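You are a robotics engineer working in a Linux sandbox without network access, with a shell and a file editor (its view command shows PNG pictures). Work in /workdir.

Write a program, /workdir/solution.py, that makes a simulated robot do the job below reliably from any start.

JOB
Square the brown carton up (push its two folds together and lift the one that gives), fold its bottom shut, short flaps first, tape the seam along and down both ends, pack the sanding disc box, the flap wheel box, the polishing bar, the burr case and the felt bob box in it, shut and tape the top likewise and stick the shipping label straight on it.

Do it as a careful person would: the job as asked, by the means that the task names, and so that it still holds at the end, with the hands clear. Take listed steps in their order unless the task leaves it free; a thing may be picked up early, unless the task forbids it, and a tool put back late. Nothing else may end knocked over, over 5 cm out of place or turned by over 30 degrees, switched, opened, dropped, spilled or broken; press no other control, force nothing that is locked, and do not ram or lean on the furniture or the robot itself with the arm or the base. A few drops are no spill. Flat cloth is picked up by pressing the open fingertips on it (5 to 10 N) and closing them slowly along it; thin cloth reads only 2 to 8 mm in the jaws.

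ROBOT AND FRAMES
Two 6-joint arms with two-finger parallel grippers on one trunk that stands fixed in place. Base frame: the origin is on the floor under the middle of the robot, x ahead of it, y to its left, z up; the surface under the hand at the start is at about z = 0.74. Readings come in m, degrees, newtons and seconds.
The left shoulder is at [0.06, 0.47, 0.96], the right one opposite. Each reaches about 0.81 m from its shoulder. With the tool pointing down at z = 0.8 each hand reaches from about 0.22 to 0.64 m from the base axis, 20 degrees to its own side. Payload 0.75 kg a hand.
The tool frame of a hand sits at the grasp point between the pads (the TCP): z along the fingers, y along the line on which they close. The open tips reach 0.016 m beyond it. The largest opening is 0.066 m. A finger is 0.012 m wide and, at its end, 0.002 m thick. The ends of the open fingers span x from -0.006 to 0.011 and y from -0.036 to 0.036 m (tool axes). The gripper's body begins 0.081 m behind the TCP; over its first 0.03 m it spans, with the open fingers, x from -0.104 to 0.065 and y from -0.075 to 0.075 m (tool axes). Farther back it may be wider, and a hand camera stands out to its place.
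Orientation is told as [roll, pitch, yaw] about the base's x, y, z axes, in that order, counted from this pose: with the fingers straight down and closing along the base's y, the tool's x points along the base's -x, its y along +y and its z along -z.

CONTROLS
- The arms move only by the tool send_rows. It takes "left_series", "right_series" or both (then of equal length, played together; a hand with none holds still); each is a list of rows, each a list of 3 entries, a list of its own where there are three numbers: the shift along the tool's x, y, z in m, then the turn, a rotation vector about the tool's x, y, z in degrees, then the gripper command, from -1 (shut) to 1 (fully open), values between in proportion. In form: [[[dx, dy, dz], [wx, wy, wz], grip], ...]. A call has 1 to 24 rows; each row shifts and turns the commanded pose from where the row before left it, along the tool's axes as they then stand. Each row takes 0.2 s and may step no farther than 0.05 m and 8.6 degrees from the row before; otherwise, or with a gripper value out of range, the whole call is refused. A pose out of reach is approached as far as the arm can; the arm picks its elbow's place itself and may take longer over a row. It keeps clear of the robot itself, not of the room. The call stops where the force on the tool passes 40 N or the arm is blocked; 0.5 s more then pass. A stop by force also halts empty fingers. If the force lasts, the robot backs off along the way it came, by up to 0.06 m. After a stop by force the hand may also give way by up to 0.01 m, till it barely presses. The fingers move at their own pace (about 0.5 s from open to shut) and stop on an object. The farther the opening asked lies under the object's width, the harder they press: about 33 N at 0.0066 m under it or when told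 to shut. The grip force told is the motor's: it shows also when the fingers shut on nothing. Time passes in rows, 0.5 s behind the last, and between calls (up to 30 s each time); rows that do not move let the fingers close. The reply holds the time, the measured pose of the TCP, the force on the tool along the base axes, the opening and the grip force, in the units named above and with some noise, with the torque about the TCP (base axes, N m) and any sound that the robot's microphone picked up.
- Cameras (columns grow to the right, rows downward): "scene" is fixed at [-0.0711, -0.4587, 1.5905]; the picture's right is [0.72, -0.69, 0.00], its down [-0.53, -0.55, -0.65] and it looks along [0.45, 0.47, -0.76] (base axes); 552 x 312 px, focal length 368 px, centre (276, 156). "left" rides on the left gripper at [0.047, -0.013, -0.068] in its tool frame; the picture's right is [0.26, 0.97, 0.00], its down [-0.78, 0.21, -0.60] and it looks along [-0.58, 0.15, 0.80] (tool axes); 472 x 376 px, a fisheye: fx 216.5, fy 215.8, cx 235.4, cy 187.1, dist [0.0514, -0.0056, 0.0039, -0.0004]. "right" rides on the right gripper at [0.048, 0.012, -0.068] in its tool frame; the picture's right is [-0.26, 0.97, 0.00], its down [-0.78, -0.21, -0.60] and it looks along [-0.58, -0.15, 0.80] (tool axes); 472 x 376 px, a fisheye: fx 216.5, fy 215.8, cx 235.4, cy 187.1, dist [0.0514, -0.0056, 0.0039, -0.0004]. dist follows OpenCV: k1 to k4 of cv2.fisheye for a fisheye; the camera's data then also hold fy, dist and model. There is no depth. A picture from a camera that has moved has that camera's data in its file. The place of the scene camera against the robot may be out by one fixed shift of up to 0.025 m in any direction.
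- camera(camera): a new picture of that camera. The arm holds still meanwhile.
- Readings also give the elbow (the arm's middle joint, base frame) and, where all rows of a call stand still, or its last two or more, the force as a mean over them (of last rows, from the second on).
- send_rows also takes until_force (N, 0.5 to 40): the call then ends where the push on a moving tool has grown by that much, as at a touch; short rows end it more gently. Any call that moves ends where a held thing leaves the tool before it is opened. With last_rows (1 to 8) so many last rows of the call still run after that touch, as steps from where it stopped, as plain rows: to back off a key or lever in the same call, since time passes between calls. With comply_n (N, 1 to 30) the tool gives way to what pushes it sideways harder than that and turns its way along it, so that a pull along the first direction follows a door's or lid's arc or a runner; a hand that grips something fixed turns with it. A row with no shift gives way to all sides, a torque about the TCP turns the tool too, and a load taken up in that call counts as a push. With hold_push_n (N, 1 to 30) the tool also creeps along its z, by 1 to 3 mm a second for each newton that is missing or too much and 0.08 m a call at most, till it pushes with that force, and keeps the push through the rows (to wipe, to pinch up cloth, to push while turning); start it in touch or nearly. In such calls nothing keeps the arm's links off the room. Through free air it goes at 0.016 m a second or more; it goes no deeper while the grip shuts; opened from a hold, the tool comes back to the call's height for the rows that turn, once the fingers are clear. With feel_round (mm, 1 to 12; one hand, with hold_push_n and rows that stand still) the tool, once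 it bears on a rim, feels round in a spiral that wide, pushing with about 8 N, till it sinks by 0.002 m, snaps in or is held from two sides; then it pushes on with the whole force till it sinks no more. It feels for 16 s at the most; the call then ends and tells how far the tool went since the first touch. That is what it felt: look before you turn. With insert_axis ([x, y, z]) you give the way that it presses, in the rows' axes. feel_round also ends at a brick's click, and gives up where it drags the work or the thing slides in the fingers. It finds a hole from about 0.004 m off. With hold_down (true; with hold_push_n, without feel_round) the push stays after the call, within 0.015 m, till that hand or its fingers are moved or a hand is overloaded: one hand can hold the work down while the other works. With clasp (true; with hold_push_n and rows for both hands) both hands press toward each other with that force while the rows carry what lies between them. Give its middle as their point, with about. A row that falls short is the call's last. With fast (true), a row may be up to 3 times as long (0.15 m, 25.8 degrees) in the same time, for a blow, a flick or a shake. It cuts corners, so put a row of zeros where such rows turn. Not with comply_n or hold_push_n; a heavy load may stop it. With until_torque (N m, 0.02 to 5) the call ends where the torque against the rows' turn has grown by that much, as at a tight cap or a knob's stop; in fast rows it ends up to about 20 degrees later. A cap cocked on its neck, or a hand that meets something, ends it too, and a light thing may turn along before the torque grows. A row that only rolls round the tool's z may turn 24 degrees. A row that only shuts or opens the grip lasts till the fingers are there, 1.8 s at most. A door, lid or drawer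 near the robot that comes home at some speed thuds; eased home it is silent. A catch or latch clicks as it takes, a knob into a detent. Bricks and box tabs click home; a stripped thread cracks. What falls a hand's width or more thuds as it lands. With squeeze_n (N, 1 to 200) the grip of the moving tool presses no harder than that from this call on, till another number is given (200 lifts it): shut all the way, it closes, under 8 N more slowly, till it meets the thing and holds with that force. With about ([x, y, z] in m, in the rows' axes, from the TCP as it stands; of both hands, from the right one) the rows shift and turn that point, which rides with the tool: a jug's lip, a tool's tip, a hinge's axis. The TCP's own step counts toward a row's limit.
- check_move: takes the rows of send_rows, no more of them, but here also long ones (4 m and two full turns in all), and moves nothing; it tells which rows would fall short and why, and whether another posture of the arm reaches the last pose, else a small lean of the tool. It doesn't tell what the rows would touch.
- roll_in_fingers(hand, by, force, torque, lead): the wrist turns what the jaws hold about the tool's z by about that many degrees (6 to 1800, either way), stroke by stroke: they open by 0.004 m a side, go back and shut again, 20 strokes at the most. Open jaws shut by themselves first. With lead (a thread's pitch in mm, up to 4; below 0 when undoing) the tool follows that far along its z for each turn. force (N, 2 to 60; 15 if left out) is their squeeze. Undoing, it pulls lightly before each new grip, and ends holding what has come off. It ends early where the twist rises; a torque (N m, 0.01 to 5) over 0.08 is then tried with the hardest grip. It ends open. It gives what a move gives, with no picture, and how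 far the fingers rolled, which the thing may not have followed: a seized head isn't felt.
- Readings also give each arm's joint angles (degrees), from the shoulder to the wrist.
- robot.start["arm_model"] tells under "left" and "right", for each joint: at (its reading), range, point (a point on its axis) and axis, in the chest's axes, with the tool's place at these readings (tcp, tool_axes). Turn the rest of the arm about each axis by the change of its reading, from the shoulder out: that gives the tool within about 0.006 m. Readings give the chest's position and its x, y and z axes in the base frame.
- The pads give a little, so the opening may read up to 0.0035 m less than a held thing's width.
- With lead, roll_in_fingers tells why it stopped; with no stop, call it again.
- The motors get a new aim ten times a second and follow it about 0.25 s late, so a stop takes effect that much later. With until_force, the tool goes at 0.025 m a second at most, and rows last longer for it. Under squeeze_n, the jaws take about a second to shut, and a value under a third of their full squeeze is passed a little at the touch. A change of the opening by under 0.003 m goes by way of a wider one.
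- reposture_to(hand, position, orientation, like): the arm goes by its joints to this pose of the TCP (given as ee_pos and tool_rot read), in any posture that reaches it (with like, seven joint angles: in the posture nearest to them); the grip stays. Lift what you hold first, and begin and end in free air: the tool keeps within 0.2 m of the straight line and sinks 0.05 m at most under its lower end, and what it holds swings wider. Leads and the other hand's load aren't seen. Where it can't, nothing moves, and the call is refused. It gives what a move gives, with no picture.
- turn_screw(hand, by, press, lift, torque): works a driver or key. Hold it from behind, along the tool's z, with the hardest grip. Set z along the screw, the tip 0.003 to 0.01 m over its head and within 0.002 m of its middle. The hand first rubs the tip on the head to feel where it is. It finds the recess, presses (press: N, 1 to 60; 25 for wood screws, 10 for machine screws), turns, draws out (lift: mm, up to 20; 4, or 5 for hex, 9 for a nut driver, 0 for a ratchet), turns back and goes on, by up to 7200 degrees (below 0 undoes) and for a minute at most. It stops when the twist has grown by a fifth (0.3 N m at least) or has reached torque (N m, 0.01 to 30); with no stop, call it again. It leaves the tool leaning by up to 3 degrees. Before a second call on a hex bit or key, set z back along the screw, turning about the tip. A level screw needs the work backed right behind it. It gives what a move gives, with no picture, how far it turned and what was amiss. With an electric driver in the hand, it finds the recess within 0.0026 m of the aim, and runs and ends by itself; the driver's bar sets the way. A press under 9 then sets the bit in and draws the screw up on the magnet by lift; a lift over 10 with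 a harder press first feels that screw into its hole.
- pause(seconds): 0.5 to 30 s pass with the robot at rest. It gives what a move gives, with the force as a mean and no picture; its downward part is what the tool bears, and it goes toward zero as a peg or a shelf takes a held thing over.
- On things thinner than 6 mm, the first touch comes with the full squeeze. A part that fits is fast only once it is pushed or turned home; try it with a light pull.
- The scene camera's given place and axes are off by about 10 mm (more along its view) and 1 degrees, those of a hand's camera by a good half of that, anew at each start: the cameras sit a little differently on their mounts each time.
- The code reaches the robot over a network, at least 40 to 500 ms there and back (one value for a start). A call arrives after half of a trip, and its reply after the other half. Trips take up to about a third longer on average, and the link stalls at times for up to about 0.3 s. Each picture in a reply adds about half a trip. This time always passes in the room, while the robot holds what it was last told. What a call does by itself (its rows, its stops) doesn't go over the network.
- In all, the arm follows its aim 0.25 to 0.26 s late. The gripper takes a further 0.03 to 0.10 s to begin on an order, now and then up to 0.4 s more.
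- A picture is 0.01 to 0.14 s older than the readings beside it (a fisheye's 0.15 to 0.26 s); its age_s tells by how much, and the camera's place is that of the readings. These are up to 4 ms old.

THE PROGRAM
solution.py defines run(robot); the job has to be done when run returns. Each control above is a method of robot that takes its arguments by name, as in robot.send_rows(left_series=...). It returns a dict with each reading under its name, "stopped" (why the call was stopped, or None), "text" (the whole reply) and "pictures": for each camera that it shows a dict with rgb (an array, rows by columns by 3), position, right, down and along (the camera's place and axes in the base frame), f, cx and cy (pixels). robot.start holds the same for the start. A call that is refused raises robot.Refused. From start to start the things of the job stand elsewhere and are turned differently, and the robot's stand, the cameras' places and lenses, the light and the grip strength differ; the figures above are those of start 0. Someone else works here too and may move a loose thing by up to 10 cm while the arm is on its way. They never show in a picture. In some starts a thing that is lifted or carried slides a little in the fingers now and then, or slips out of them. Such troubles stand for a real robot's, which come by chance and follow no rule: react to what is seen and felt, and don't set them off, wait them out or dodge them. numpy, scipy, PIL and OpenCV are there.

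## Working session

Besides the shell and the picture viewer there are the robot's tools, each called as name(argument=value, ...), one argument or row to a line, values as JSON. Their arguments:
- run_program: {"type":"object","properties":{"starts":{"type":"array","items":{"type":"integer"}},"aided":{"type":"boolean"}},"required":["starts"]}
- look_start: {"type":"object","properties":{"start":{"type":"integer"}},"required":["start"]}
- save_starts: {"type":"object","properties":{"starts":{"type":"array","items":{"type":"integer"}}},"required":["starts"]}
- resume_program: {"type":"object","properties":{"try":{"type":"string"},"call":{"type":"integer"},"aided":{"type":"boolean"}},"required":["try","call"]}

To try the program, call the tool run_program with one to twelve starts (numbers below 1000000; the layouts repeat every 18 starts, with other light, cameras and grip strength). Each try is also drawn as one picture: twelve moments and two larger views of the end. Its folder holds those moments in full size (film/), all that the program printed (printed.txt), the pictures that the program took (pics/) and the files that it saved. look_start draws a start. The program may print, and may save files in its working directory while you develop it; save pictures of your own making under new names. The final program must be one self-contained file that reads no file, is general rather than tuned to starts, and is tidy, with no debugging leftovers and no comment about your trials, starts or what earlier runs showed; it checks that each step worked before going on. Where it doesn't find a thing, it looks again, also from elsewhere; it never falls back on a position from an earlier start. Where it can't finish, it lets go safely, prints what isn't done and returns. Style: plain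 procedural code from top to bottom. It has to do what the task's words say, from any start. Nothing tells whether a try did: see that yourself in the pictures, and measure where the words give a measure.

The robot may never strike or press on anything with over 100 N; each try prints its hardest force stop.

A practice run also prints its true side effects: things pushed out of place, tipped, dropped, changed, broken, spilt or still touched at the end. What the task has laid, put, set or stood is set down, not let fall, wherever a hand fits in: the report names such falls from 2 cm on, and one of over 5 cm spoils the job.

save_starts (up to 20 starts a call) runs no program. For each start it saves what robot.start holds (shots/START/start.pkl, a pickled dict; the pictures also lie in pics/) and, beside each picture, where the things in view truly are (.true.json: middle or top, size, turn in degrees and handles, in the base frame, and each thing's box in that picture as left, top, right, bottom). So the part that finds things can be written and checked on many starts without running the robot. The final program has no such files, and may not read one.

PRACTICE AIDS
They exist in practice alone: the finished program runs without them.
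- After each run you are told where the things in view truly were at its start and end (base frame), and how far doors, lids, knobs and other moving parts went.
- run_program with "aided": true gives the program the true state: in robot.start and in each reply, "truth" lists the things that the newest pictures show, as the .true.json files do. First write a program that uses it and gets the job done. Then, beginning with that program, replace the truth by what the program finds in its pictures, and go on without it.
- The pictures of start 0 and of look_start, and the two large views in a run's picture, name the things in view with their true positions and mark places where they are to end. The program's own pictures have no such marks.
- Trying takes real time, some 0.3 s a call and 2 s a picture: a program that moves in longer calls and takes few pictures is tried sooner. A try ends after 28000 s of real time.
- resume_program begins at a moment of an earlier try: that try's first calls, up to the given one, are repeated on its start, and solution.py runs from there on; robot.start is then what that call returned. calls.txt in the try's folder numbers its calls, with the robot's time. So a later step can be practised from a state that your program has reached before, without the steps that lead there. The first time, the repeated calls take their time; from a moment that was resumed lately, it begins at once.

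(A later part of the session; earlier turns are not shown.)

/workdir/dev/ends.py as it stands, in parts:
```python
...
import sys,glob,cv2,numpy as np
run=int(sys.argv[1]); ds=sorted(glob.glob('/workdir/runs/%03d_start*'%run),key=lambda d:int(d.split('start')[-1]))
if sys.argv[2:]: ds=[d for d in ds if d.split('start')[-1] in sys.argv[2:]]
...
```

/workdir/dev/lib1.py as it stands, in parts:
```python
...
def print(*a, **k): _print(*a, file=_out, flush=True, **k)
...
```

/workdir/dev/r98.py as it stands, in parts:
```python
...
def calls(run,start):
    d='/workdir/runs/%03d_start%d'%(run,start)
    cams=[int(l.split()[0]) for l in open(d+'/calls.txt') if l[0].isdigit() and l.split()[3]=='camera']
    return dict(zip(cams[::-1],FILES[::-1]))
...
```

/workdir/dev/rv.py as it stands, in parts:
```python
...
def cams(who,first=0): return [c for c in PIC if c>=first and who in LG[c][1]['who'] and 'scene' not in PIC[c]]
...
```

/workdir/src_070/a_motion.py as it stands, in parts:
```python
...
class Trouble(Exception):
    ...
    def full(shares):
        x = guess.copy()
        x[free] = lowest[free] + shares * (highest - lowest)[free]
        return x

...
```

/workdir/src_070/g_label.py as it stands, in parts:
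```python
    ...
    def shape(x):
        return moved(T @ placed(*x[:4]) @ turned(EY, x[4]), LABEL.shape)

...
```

```bash
cd /workdir && cat dev/picsat.py; for s in 122 123 124 125 126 127 128 130 131 133 134 139; do echo -n "$s pics $(ls runs/070_start$s/pics/*.png | wc -l) : "; awk '{print $4}' runs/070_start$s/calls.txt | sort | uniq -c | tr '\n' ' '; echo; done; awk 'NF>4' runs/070_start*/calls.txt | head; ls dev | tr '\n' ' '; python dev/picsat.py 70_134 60 584 13 0.3
```

```text
"""picsat.py RUN_START first last [cols scale]: the pictures taken in these calls"""
import sys,glob,cv2,numpy as np
n,s=sys.argv[1].split('_'); d='/workdir/runs/%03d_start%s'%(int(n),s)
L=[l.split() for l in open(d+'/calls.txt') if l[0].isdigit()]; cams=[int(l[0]) for l in L if l[3]=='camera']
fs=sorted(glob.glob(d+'/pics/*.png'),key=lambda f:int(f.split('/')[-1].split('_')[0])); P=dict(zip(cams[::-1],fs[::-1]))
cols=int(sys.argv[4]) if sys.argv[4:] else 8; sc=float(sys.argv[5]) if sys.argv[5:] else .45
ims=[]
for c in cams:
    if int(sys.argv[2])<=c<=int(sys.argv[3]):
        im=np.ascontiguousarray(cv2.resize(cv2.imread(P[c]),None,fx=sc,fy=sc,interpolation=cv2.INTER_AREA)[::-1,::-1]); cv2.putText(im,str(c),(3,15),0,.5,(0,255,255),1); ims.append(im)
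ims+=[ims[0]*0]*(-len(ims)%cols)
cv2.imwrite('/workdir/view/a.png',np.vstack([np.hstack(ims[i:i+cols]) for i in range(0,len(ims),cols)]))
122 pics 101 :      98 camera       6 pause      46 reposture_to     322 send_rows 
123 pics 121 :     118 camera       6 pause      48 reposture_to     349 send_rows 
124 pics 113 :     110 camera       6 pause      40 reposture_to     333 send_rows 
125 pics 115 :     112 camera       6 pause      48 reposture_to     336 send_rows 
126 pics 104 :     101 camera       6 pause      42 reposture_to     326 send_rows 
127 pics 105 :     102 camera       6 pause      40 reposture_to     321 send_rows 
128 pics 114 :     111 camera       6 pause      44 reposture_to     339 send_rows 
130 pics 108 :     105 camera       6 pause      44 reposture_to     352 send_rows 
131 pics 123 :     120 camera       7 pause      56 reposture_to     358 send_rows 
133 pics 113 :     110 camera       6 pause      52 reposture_to     331 send_rows 
134 pics 135 :     132 camera       6 pause      44 reposture_to     402 send_rows 
139 pics 108 :     105 camera       7 pause      44 reposture_to     325 send_rows 
a1.py a10.py a2.py a3.py a4.py a5.py a6.py a7.py a8.py a9.py cal.pkl cal13.pkl drags.py ds.py e1.py e10.py e11.py e12.py e13.py e14.py e15.py e16.py e17.py e18.py e19.py e2.py e20.py e21.py e3.py e4.py e5.py e6.py e7.py e8.py e9.py end2.py ends.py evflap.py evgun.py explain.py gap.py harness.py hold2.py hold3.py hold3.txt hold4.py hold5.py hold6.py holds.pkl lab2.py lay.py layouts.pkl lg.py lib0.py lib1.py lib2.py map.py mklay.py mock.py mock0.py moves.py mv.py p1.py picsat.py plot.py r98.py rv.py s1.py sq.py sweep.py t1.py t10.py t11.py t12.py t13.py t14.py t2.py t3.py t4.py t5.py t6.py t7.py t8.py t9.py tipl.py tipp.py top1.py top2.py unwrap.py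 v1.py v2.py v3.py vis0.py x1.py x2.py x3.py x_data.py x_flip.py x_flip2.py x_label.py 
```

View /workdir/view/a.png

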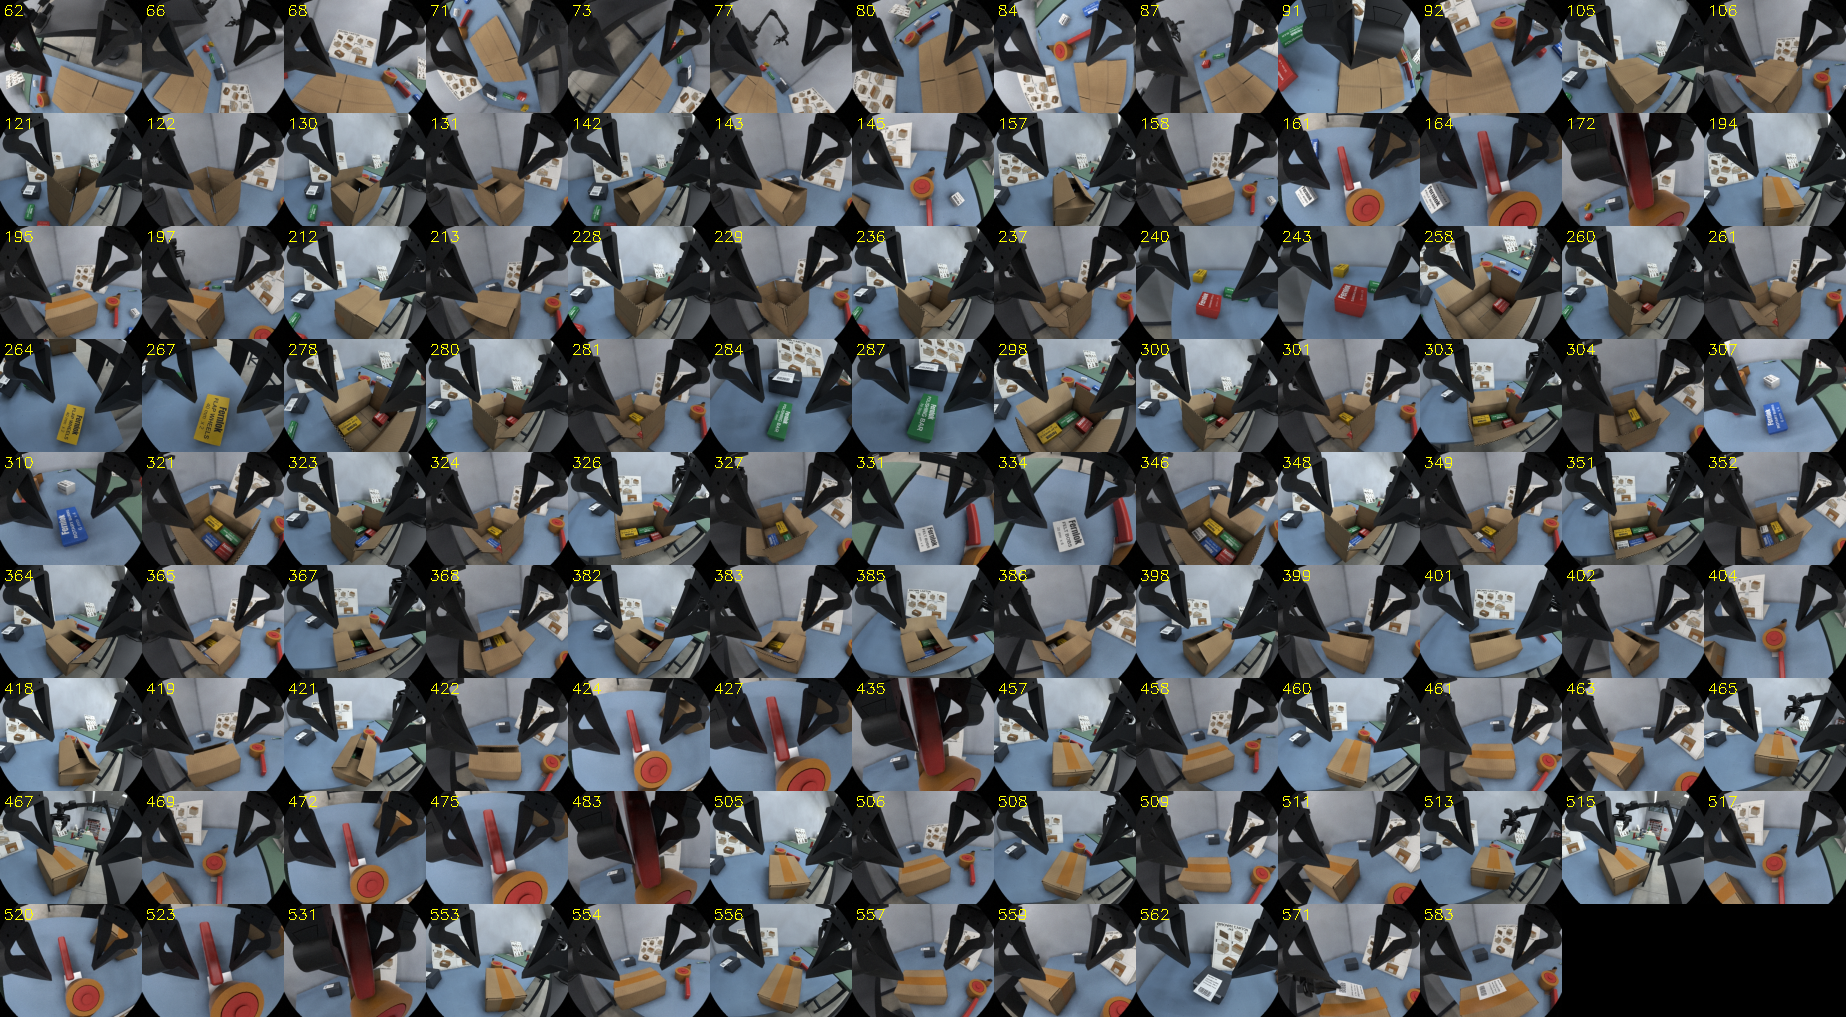

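```bash
cd /workdir && cat > dev/some.py <<'E'
"""some.py RUN_START cols scale calls...: the pictures of these calls"""
import sys,glob,cv2,numpy as np
n,s=sys.argv[1].split('_'); d='/workdir/runs/%03d_start%s'%(int(n),s)
L=[l.split() for l in open(d+'/calls.txt') if l[0].isdigit()]; cams=[int(l[0]) for l in L if l[3]=='camera']
fs=sorted(glob.glob(d+'/pics/*.png'),key=lambda f:int(f.split('/')[-1].split('_')[0])); P=dict(zip(cams[::-1],fs[::-1]))
cols=int(sys.argv[2]); sc=float(sys.argv[3]); ims=[]
for c in map(int,sys.argv[4:]):
    im=cv2.imread(P[c])[::-1,::-1][130:376,90:400]
    im=np.ascontiguousarray(cv2.resize(im,None,fx=sc,fy=sc,interpolation=cv2.INTER_CUBIC)); cv2.putText(im,str(c),(3,15),0,.5,(0,255,255),1); ims.append(im)
ims+=[ims[0]*0]*(-len(ims)%cols)
cv2.imwrite('/workdir/view/a.png',np.vstack([np.hstack(ims[i:i+cols]) for i in range(0,len(ims),cols)]))
E
python dev/some.py 70_134 5 1.15 457 460 463 465 467 505 508 511 513 515 553 556 559 554 557; grep -n "def \(tape\|is_taped\|taped\|check\|see_\)" solution.py
```

```text
1193:def see_carton():
1689:def see_gun_hold():
1717:def tape_far_end(hold):
1754:def is_taped():
1770:def tape_seam():
```

View /workdir/view/a.png

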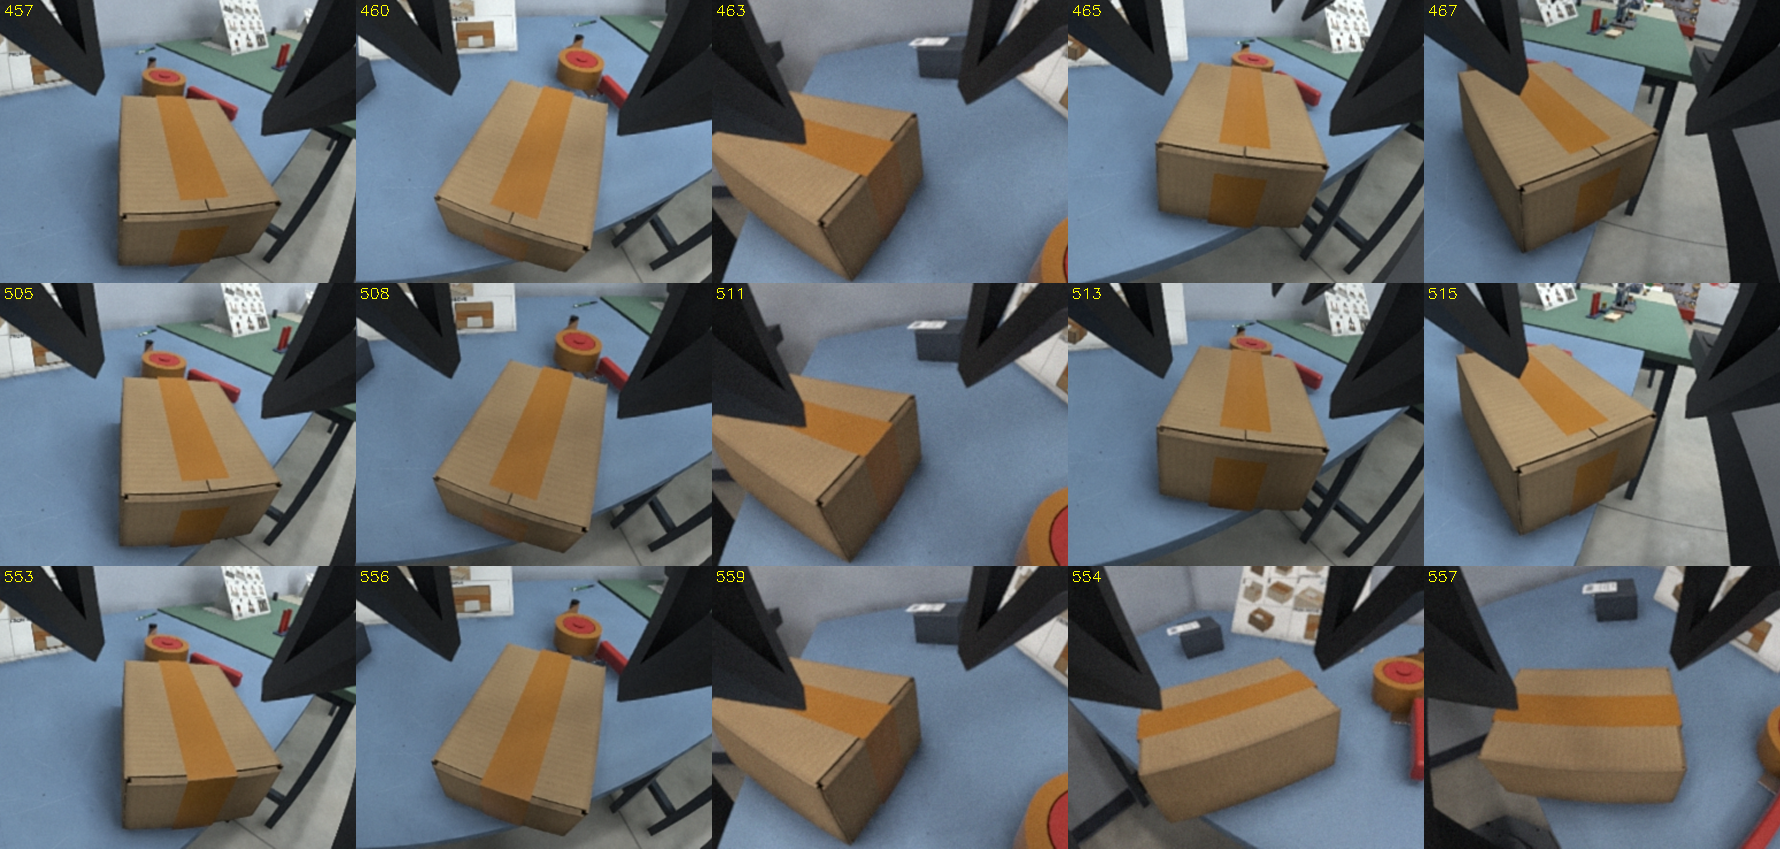

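```bash
cd /workdir && cat src/e_tape.py | sed -n '/^def tape_s/,$p' | head -150; grep -n "^def " src/e_tape.py; cat dev/r98.py
```

```text
def tape_seam():
    work_until(is_taped, lay_tape, tries=5)
12:def gun_hold(along=0.0, droop=DROOP):
18:def gun_load(hold):
24:def taping(hold, force=8):
59:def gun_lifting(place, lean, twist):
71:def gun_hanging(place, turn):
81:def gun_plan(place):
88:def right_gun():
101:def gun_job():
112:def put_gun_back():
128:def take_gun(*jobs):
147:def see_gun_hold():
163:def stroke(*figures):
167:def ready_gun():
175:def tape_far_end(hold):
185:def lay_tape():
199:def shows_tape(view, spot, normal):
212:def is_taped():
228:def tape_seam():
import sys; sys.argv=['x']; __name__='m'
exec(open('/workdir/dev/rv.py').read().replace("_A=sys.argv[1:]","_A=[]"))
import json
def setup(run,start):
    global FILES
    st=pickle.load(open('/workdir/shots/%d/start.pkl'%start,'rb'))
    begin(SimpleNamespace(start=st))
    for h in HANDS: set_up_camera(h)
    FILES=[f for f in sorted(glob.glob('/workdir/runs/%03d_start%d/pics/*.png'%(run,start)),key=lambda f:int(f.split('/')[-1].split('_')[0])) if '/000_' not in f and 'scene' not in f]
    views=[vw(f) for f in FILES[:26]]
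    flat=spot_flat_carton(views[:2])
    signs(views,flat)
    believe(changed(FLAT, slice(3), fit_arm_errors(views, flat)))
    for h in HANDS: mask_fingers(h,views)
    return views
def vw(f):
    if isinstance(f,int): f=[x for x in FILES if '/%03d_'%f in x.split('pics')[1]][0]
    hand='left' if 'left' in f else 'right'
    p=json.load(open(f[:-4]+'.json')); p['rgb']=cv2.imread(f)[...,::-1]
    T=shifted(S.base[hand] - SHOULDER[hand]) @ camera_pose(p) @ inverse(S.mount[hand])
    S.q[hand]=postures(hand,T[None])[0]
    S.robot=SimpleNamespace(camera=lambda camera:{'pictures':{hand:p}})
    return take_view(hand)

def flip(v): v.q=np.r_[v.q[:3], wrap(v.q[3:] * [1, -1, 1] + [180, 0, 180])]
def signs(views,flat):
    M=[m for m in (outline_in(v,flat) for v in views) if m]; print(len(M),'matches')
    x0=np.r_[flat,np.zeros(31)]; sp=np.r_[0.05, 0.05, 10, 0.3, ERROR_SPREAD, ERROR_SPREAD]
    def err(m,x):
        v=m.view; v.pose=eye(v.hand,v.q,x[4:19] if v.hand=='left' else x[19:]); return edge_errors(flat_carton(x),[m])+x[3]
    L=[]
    for m in M:
        two=[]
        for _ in range(2):
            e=err(m,x0); J=np.column_stack([(err(m,x0+.001*sp[i]*np.eye(34)[i])-e)/.001 for i in range(34)]); two.append((J.T@J,J.T@e,e@e)); flip(m.view)
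        L.append(two)
    def cost(s):
        A,b,c=(sum(l[k][i] for l,k in zip(L,s)) for i in range(3)); return c-b@np.linalg.solve(A+np.eye(34),b)
    best=(1e99,0); fixed=[any(m.view is v for v in views[:4]) for m in M]
    for r in range(30):
        s=np.random.randint(0,2,len(M))*~np.array(fixed); c=cost(s)
        for _ in range(4):
            for i in range(len(M)):
                if fixed[i]: continue
                s[i]^=1; c2=cost(s)
                if c2<c: c=c2
                else: s[i]^=1
        if c<best[0]: best=(c,s.copy())
    print(best)
    for m,k in zip(M,best[1]):
        if k: flip(m.view)
    for v in views: v.pose=eye(v.hand,v.q,np.zeros(15))
def calls(run,start):
    d='/workdir/runs/%03d_start%d'%(run,start)
    cams=[int(l.split()[0]) for l in open(d+'/calls.txt') if l[0].isdigit() and l.split()[3]=='camera']
    return dict(zip(cams[::-1],FILES[::-1]))
def cached(run,start):
    global FILES
    f='/tmp/st_%d_%d.pkl'%(run,start)
    if not os.path.exists(f):
        v=setup(run,start); map_bench(v)
        for it in [GUN,LABEL]+ITEMS:
            p=locate(it,v)
            if p is not None: note_place(it,p)
        del S.blocks['unseen']
        pickle.dump(({k:v for k,v in vars(S).items() if k!='robot'},FILES),open(f,'wb'))
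    d,FILES=pickle.load(open(f,'rb')); vars(S).update(d); return calls(run,start)
```

```bash
cd /workdir && cat > dev/tapeends.py <<'E'
"""tapeends.py RUN: per start, count of gun holds and the last check views of both end walls"""
import sys,glob,cv2,numpy as np
run=int(sys.argv[1]); ds=sorted(glob.glob('/workdir/runs/%03d_start*'%run),key=lambda d:int(d.split('start')[-1]))
ims=[]
for d in ds:
    L=[l.split() for l in open(d+'/calls.txt') if l[0].isdigit()]; cams=[int(l[0]) for l in L if l[3]=='camera']
    fs=sorted(glob.glob(d+'/pics/*.png'),key=lambda f:int(f.split('/')[-1].split('_')[0])); P=dict(zip(cams[::-1],fs[::-1]))
    holds=[]
    for c in cams:
        im=cv2.imread(P[c])[::-1,::-1].astype(float); r=im[20:200,200:300]
        if 'right' in P[c] and np.mean((r[...,2]>1.7*r[...,1])&(r[...,2]>1.7*r[...,0])&(r[...,2]>25))>.45: holds.append(c)
    after=[c for c in cams if c>holds[-1]]
    print(d[-3:],'gun holds',holds,'after',[(c,P[c].split('_')[-1][0]) for c in after],'pauses',[l[0] for l in L if l[3]=='pause'])
    left=[c for c in after if 'left' in P[c]][0]
    lone=[c for c in after if 'right' in P[c] and c-1 not in cams][0]
    for c in (left,lone):
        im=np.ascontiguousarray(cv2.imread(P[c])[::-1,::-1][150:376,110:410]); cv2.putText(im,d[-3:]+' #%d'%c,(3,15),0,.5,(0,255,255),1); ims.append(im)
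cv2.imwrite('/workdir/view/a.png',np.vstack([np.hstack(ims[i:i+6]) for i in range(0,len(ims),6)]))
E
python dev/tapeends.py 70
```

```text
122 gun holds [173, 420] after [(441, 'l'), (442, 'r'), (444, 'l'), (445, 'r'), (447, 'r'), (450, 'l'), (459, 'r'), (471, 'r')] pauses ['103', '129', '143', '234', '352', '383']
123 gun holds [207, 469] after [(490, 'l'), (491, 'r'), (493, 'l'), (494, 'r'), (496, 'r'), (499, 'l'), (508, 'r'), (520, 'r')] pauses ['125', '154', '170', '268', '391', '420']
124 gun holds [187, 439] after [(461, 'l'), (462, 'r'), (464, 'l'), (465, 'r'), (467, 'r'), (470, 'l'), (477, 'r'), (488, 'r')] pauses ['113', '139', '153', '245', '367', '400']
125 gun holds [206, 452] after [(473, 'l'), (474, 'r'), (476, 'l'), (477, 'r'), (479, 'r'), (482, 'l'), (490, 'r'), (501, 'r')] pauses ['127', '157', '171', '265', '390', '416']
126 gun holds [178, 426] after [(447, 'l'), (448, 'r'), (450, 'r'), (453, 'l'), (462, 'r'), (474, 'r')] pauses ['107', '135', '147', '238', '367', '393']
127 gun holds [180, 416] after [(438, 'l'), (439, 'r'), (441, 'l'), (442, 'r'), (444, 'r'), (447, 'l'), (456, 'r'), (468, 'r')] pauses ['106', '130', '142', '240', '356', '382']
128 gun holds [188, 448] after [(469, 'l'), (470, 'r'), (472, 'l'), (473, 'r'), (475, 'r'), (478, 'l'), (487, 'r'), (499, 'r')] pauses ['118', '144', '156', '249', '371', '408']
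130 gun holds [177, 222, 457] after [(479, 'l'), (480, 'r'), (482, 'r'), (485, 'l'), (494, 'r'), (506, 'r')] pauses ['98', '127', '142', '281', '398', '424']
131 gun holds [218, 489] after [(510, 'l'), (511, 'r'), (513, 'l'), (514, 'r'), (516, 'r'), (519, 'l'), (528, 'r'), (540, 'r')] pauses ['113', '137', '167', '183', '284', '417', '449']
133 gun holds [450] after [(471, 'l'), (472, 'r'), (474, 'l'), (475, 'r'), (477, 'r'), (480, 'l'), (487, 'r'), (498, 'r')] pauses ['125', '154', '168', '257', '377', '410']
134 gun holds [172, 435, 483, 531] after [(553, 'l'), (554, 'r'), (556, 'l'), (557, 'r'), (559, 'r'), (562, 'l'), (571, 'r'), (583, 'r')] pauses ['102', '127', '139', '233', '359', '395']
139 gun holds [181, 435] after [(456, 'l'), (457, 'r'), (459, 'r'), (462, 'l'), (469, 'r'), (480, 'r')] pauses ['102', '129', '143', '161', '243', '361', '388']
```

View /workdir/view/a.png

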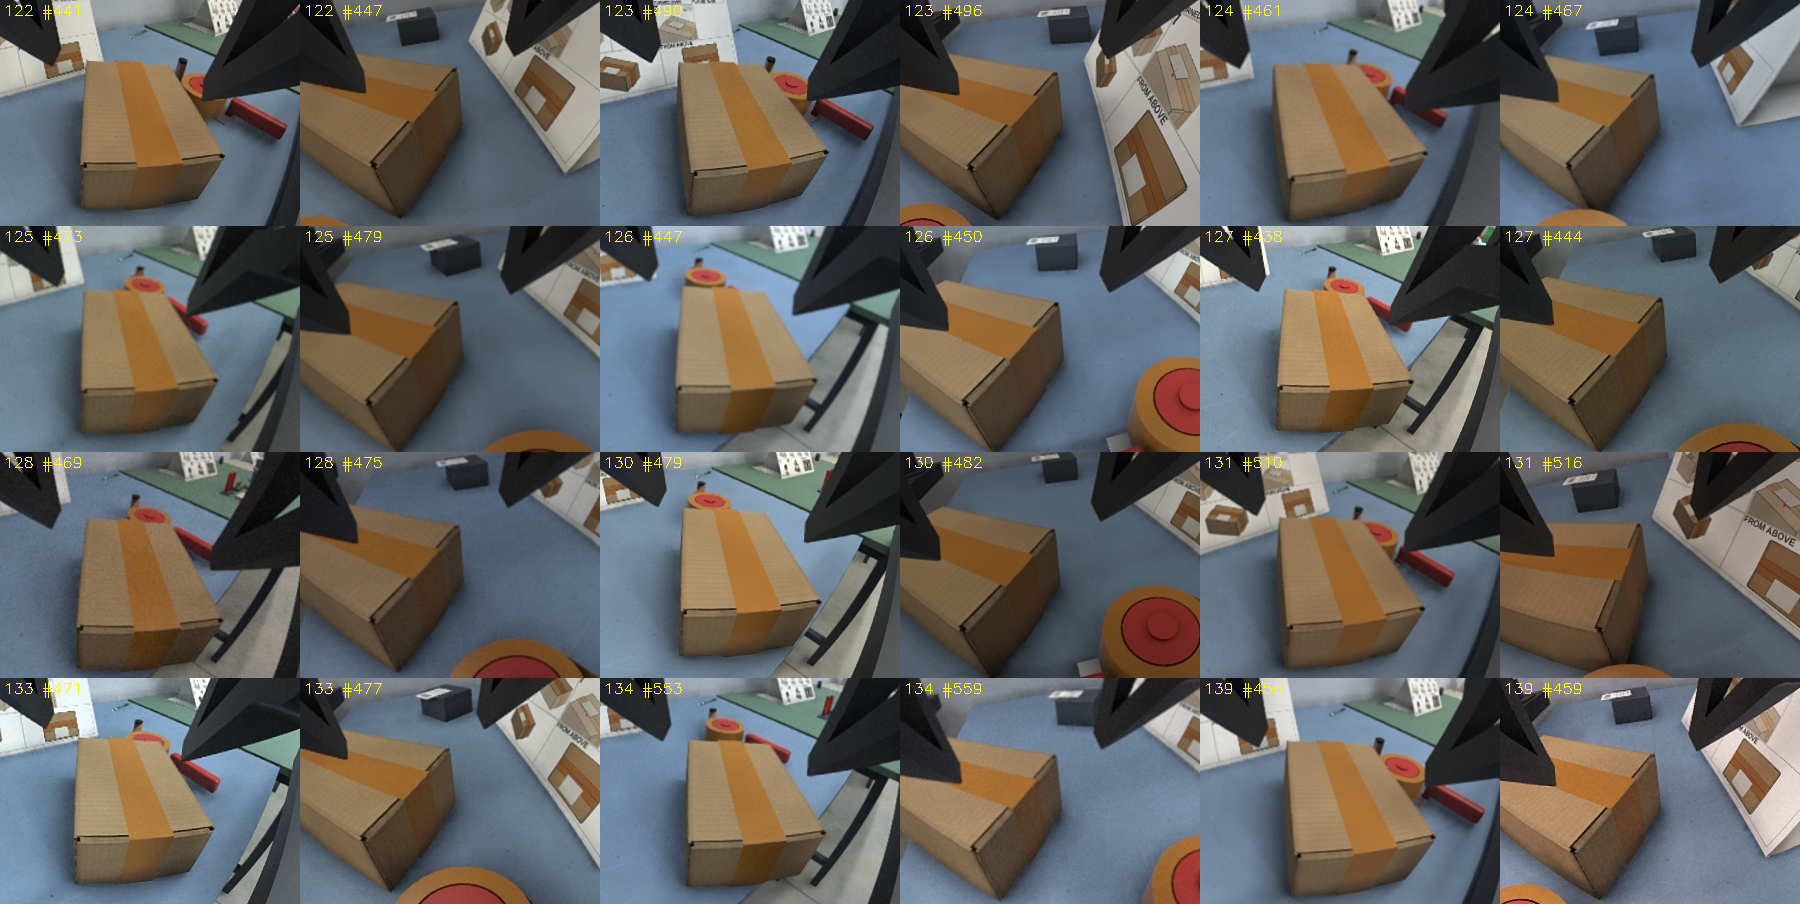

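```bash
cd /workdir && python dev/picsat.py 70_130 160 250 11 0.35 && cp view/a.png /tmp/p1.png && python dev/picsat.py 70_131 112 245 11 0.35 && cp view/a.png /tmp/p2.png && python dev/picsat.py 70_139 100 210 11 0.35 && cp view/a.png /tmp/p3.png && python - <<'E'
import cv2,numpy as np
I=[cv2.imread('/tmp/p%d.png'%i) for i in (1,2,3)]
bar=np.full((8,I[0].shape[1],3),255,np.uint8)
cv2.imwrite('/workdir/view/b.png',np.vstack([I[0],bar,I[1],bar,I[2]]))
E
cat > dev/contents.py <<'E'
"""contents.py RUN: per start, the look into the carton after the last thing is packed"""
import sys,glob,cv2,numpy as np
run=int(sys.argv[1]); ds=sorted(glob.glob('/workdir/runs/%03d_start*'%run),key=lambda d:int(d.split('start')[-1]))
ims=[]
for d in ds:
    L=[l.split() for l in open(d+'/calls.txt') if l[0].isdigit()]; cams=[int(l[0]) for l in L if l[3]=='camera']
    fs=sorted(glob.glob(d+'/pics/*.png'),key=lambda f:int(f.split('/')[-1].split('_')[0])); P=dict(zip(cams[::-1],fs[::-1]))
    p=[int(l[0]) for l in L if l[3]=='pause'][-2]
    c=[c for c in cams if c<p and c-1 not in cams and c+1 not in cams][-1]
    im=np.ascontiguousarray(cv2.imread(P[c])[::-1,::-1][90:376,30:450]); cv2.putText(im,d[-3:]+' #%d'%c,(3,15),0,.5,(0,255,255),1); ims.append(im)
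cv2.imwrite('/workdir/view/a.png',np.vstack([np.hstack(ims[i:i+4]) for i in range(0,len(ims),4)]))
E
python dev/contents.py 70
```

```text
(no output)
```

View /workdir/view/b.png

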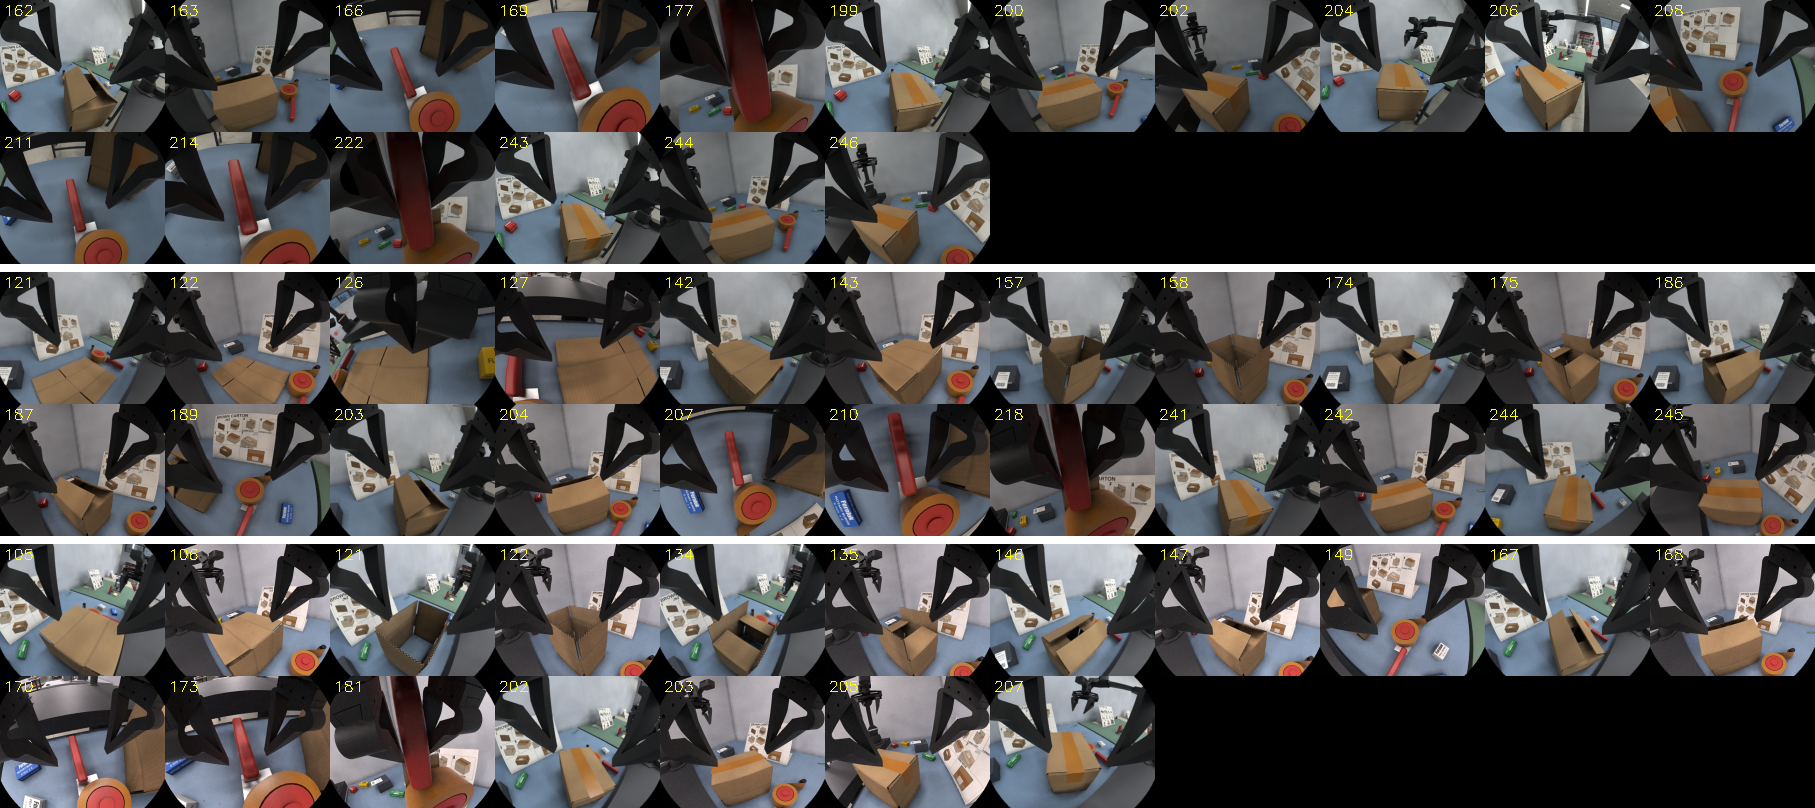

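View /workdir/view/a.png

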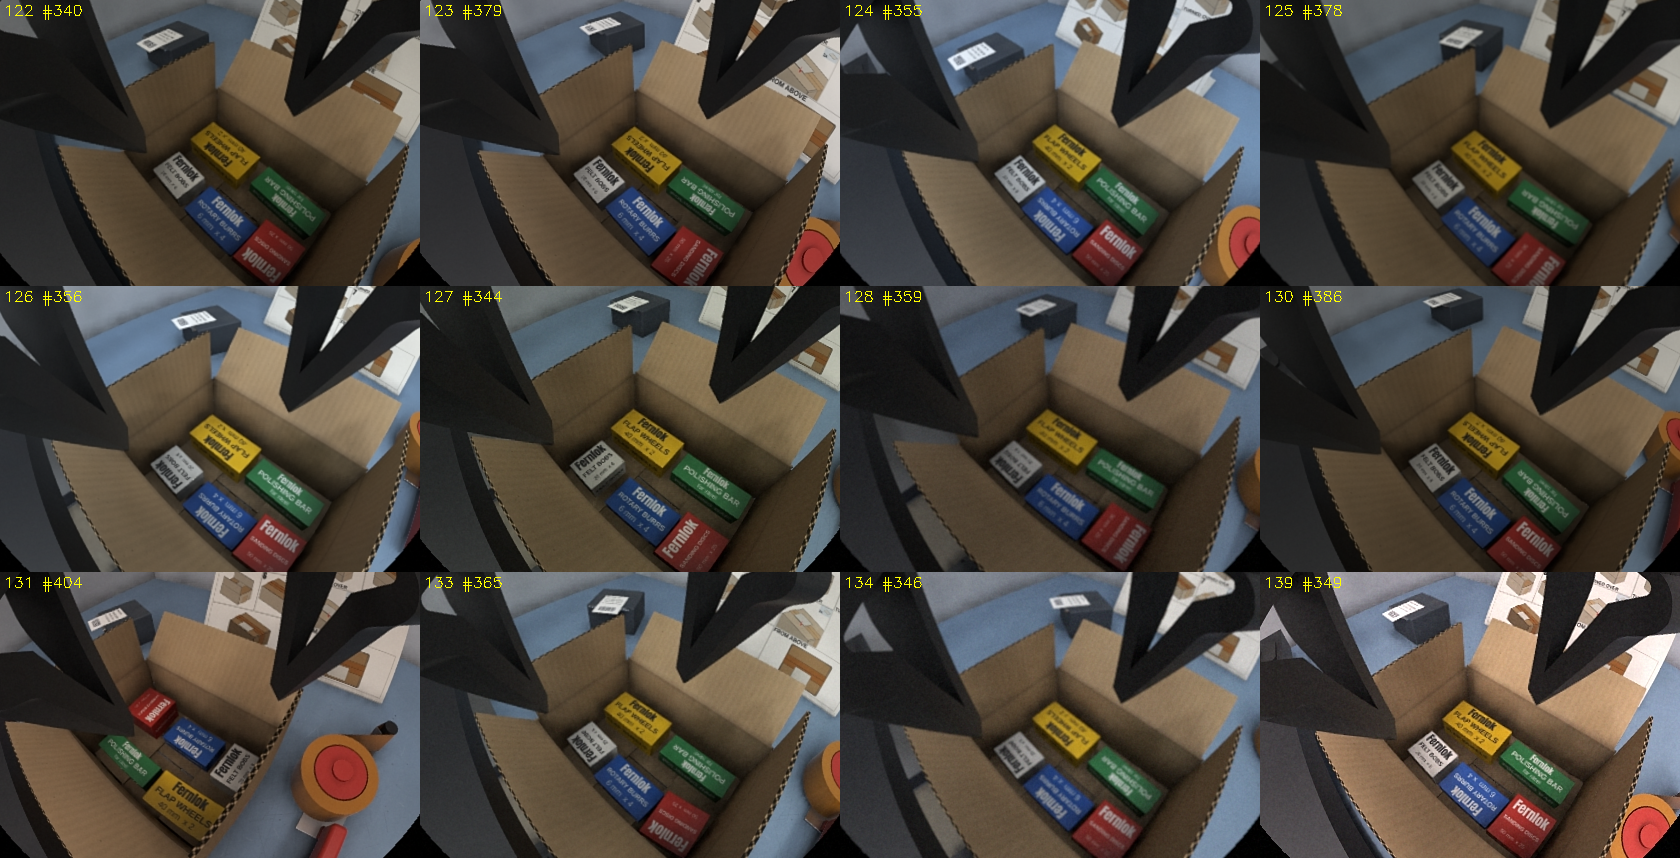

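```bash
cd /workdir && cmp solution.py runs/070_start139/solution.py && echo "identical to the file that ran"; grep -nEi "open\(|pickle|imwrite|imread|np\.(save|load)|truth|debug|todo|start [0-9]|trial|earlier run|print\(" solution.py; python -m pyflakes solution.py 2>&1 | head; grep -n "pause(" solution.py; tail -48 solution.py
```

```text
identical to the file that ran
420:def go_open(poses):
425:    go_open({hand: REST[hand] for hand in hands})
965:        go_open({hand: shifted(0.34, -y * SIDE[hand], 1.0) @ pointing(0, 90) for hand in HANDS})
994:    go_open({hand: goals[hand] for hand in hands})
2046:            print('Stopped, as %s. Not done: %s.' % (trouble, ', '.join(name for name, _ in STEPS[k:])))
python3.13: No module named pyflakes
350:    S.last = S.robot.pause(seconds=seconds)


def turn_over():
    jobs = [folding_job(SPREADING), folding_job(SHORT_FOLDING), *packing_jobs()]
    work_until(is_top_up, lambda: move_carton(tipped(S.box), jobs if S.box[ROLL] else []), tries=6)


def set_down(hand):
    """Lowers what the hand still holds until it rests on something, and lets go."""
    with suppress(Trouble):
        perform([beat(0.005, **{hand: act(shifted(0, 0, TABLE + 0.02 - meant(hand)[2, 3]) @ meant(hand))})], until_force=10)
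    let_go(hand, OPEN)


STEPS = [('finding the things', survey),
         ('squaring the carton up', square_up),
         ('turning it bottom up', lambda: tip_carton(folding_job(SHORT_FOLDING), folding_job(long_foldings()))),
         ('folding the short bottom flaps', fold_short_flaps),
         ('folding the long bottom flaps', fold_long_flaps),
         ('taping the bottom', tape_seam),
         ('turning it top up', turn_over),
         ('spreading the top flaps', spread_long_flaps),
         ('packing the five things', pack),
         ('folding the short top flaps', fold_short_flaps),
         ('folding the long top flaps', fold_long_flaps),
         ('taping the top', tape_seam),
         ('sticking the label on', stick_label),
         ('putting the tape gun back', lambda: insist(put_gun_back))]


def finish():
    for hand in HANDS:
        if S.load[hand].weight:
            set_down(hand)
            back_off()
    rest(*HANDS)


def run(robot):
    begin(robot)
    for k, (_, step) in enumerate(STEPS):
        try:
            step()
        except (Trouble, robot.Refused) as trouble:
            print('Stopped, as %s. Not done: %s.' % (trouble, ', '.join(name for name, _ in STEPS[k:])))
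            break
    with suppress(Trouble, robot.Refused):
        insist(finish)
```

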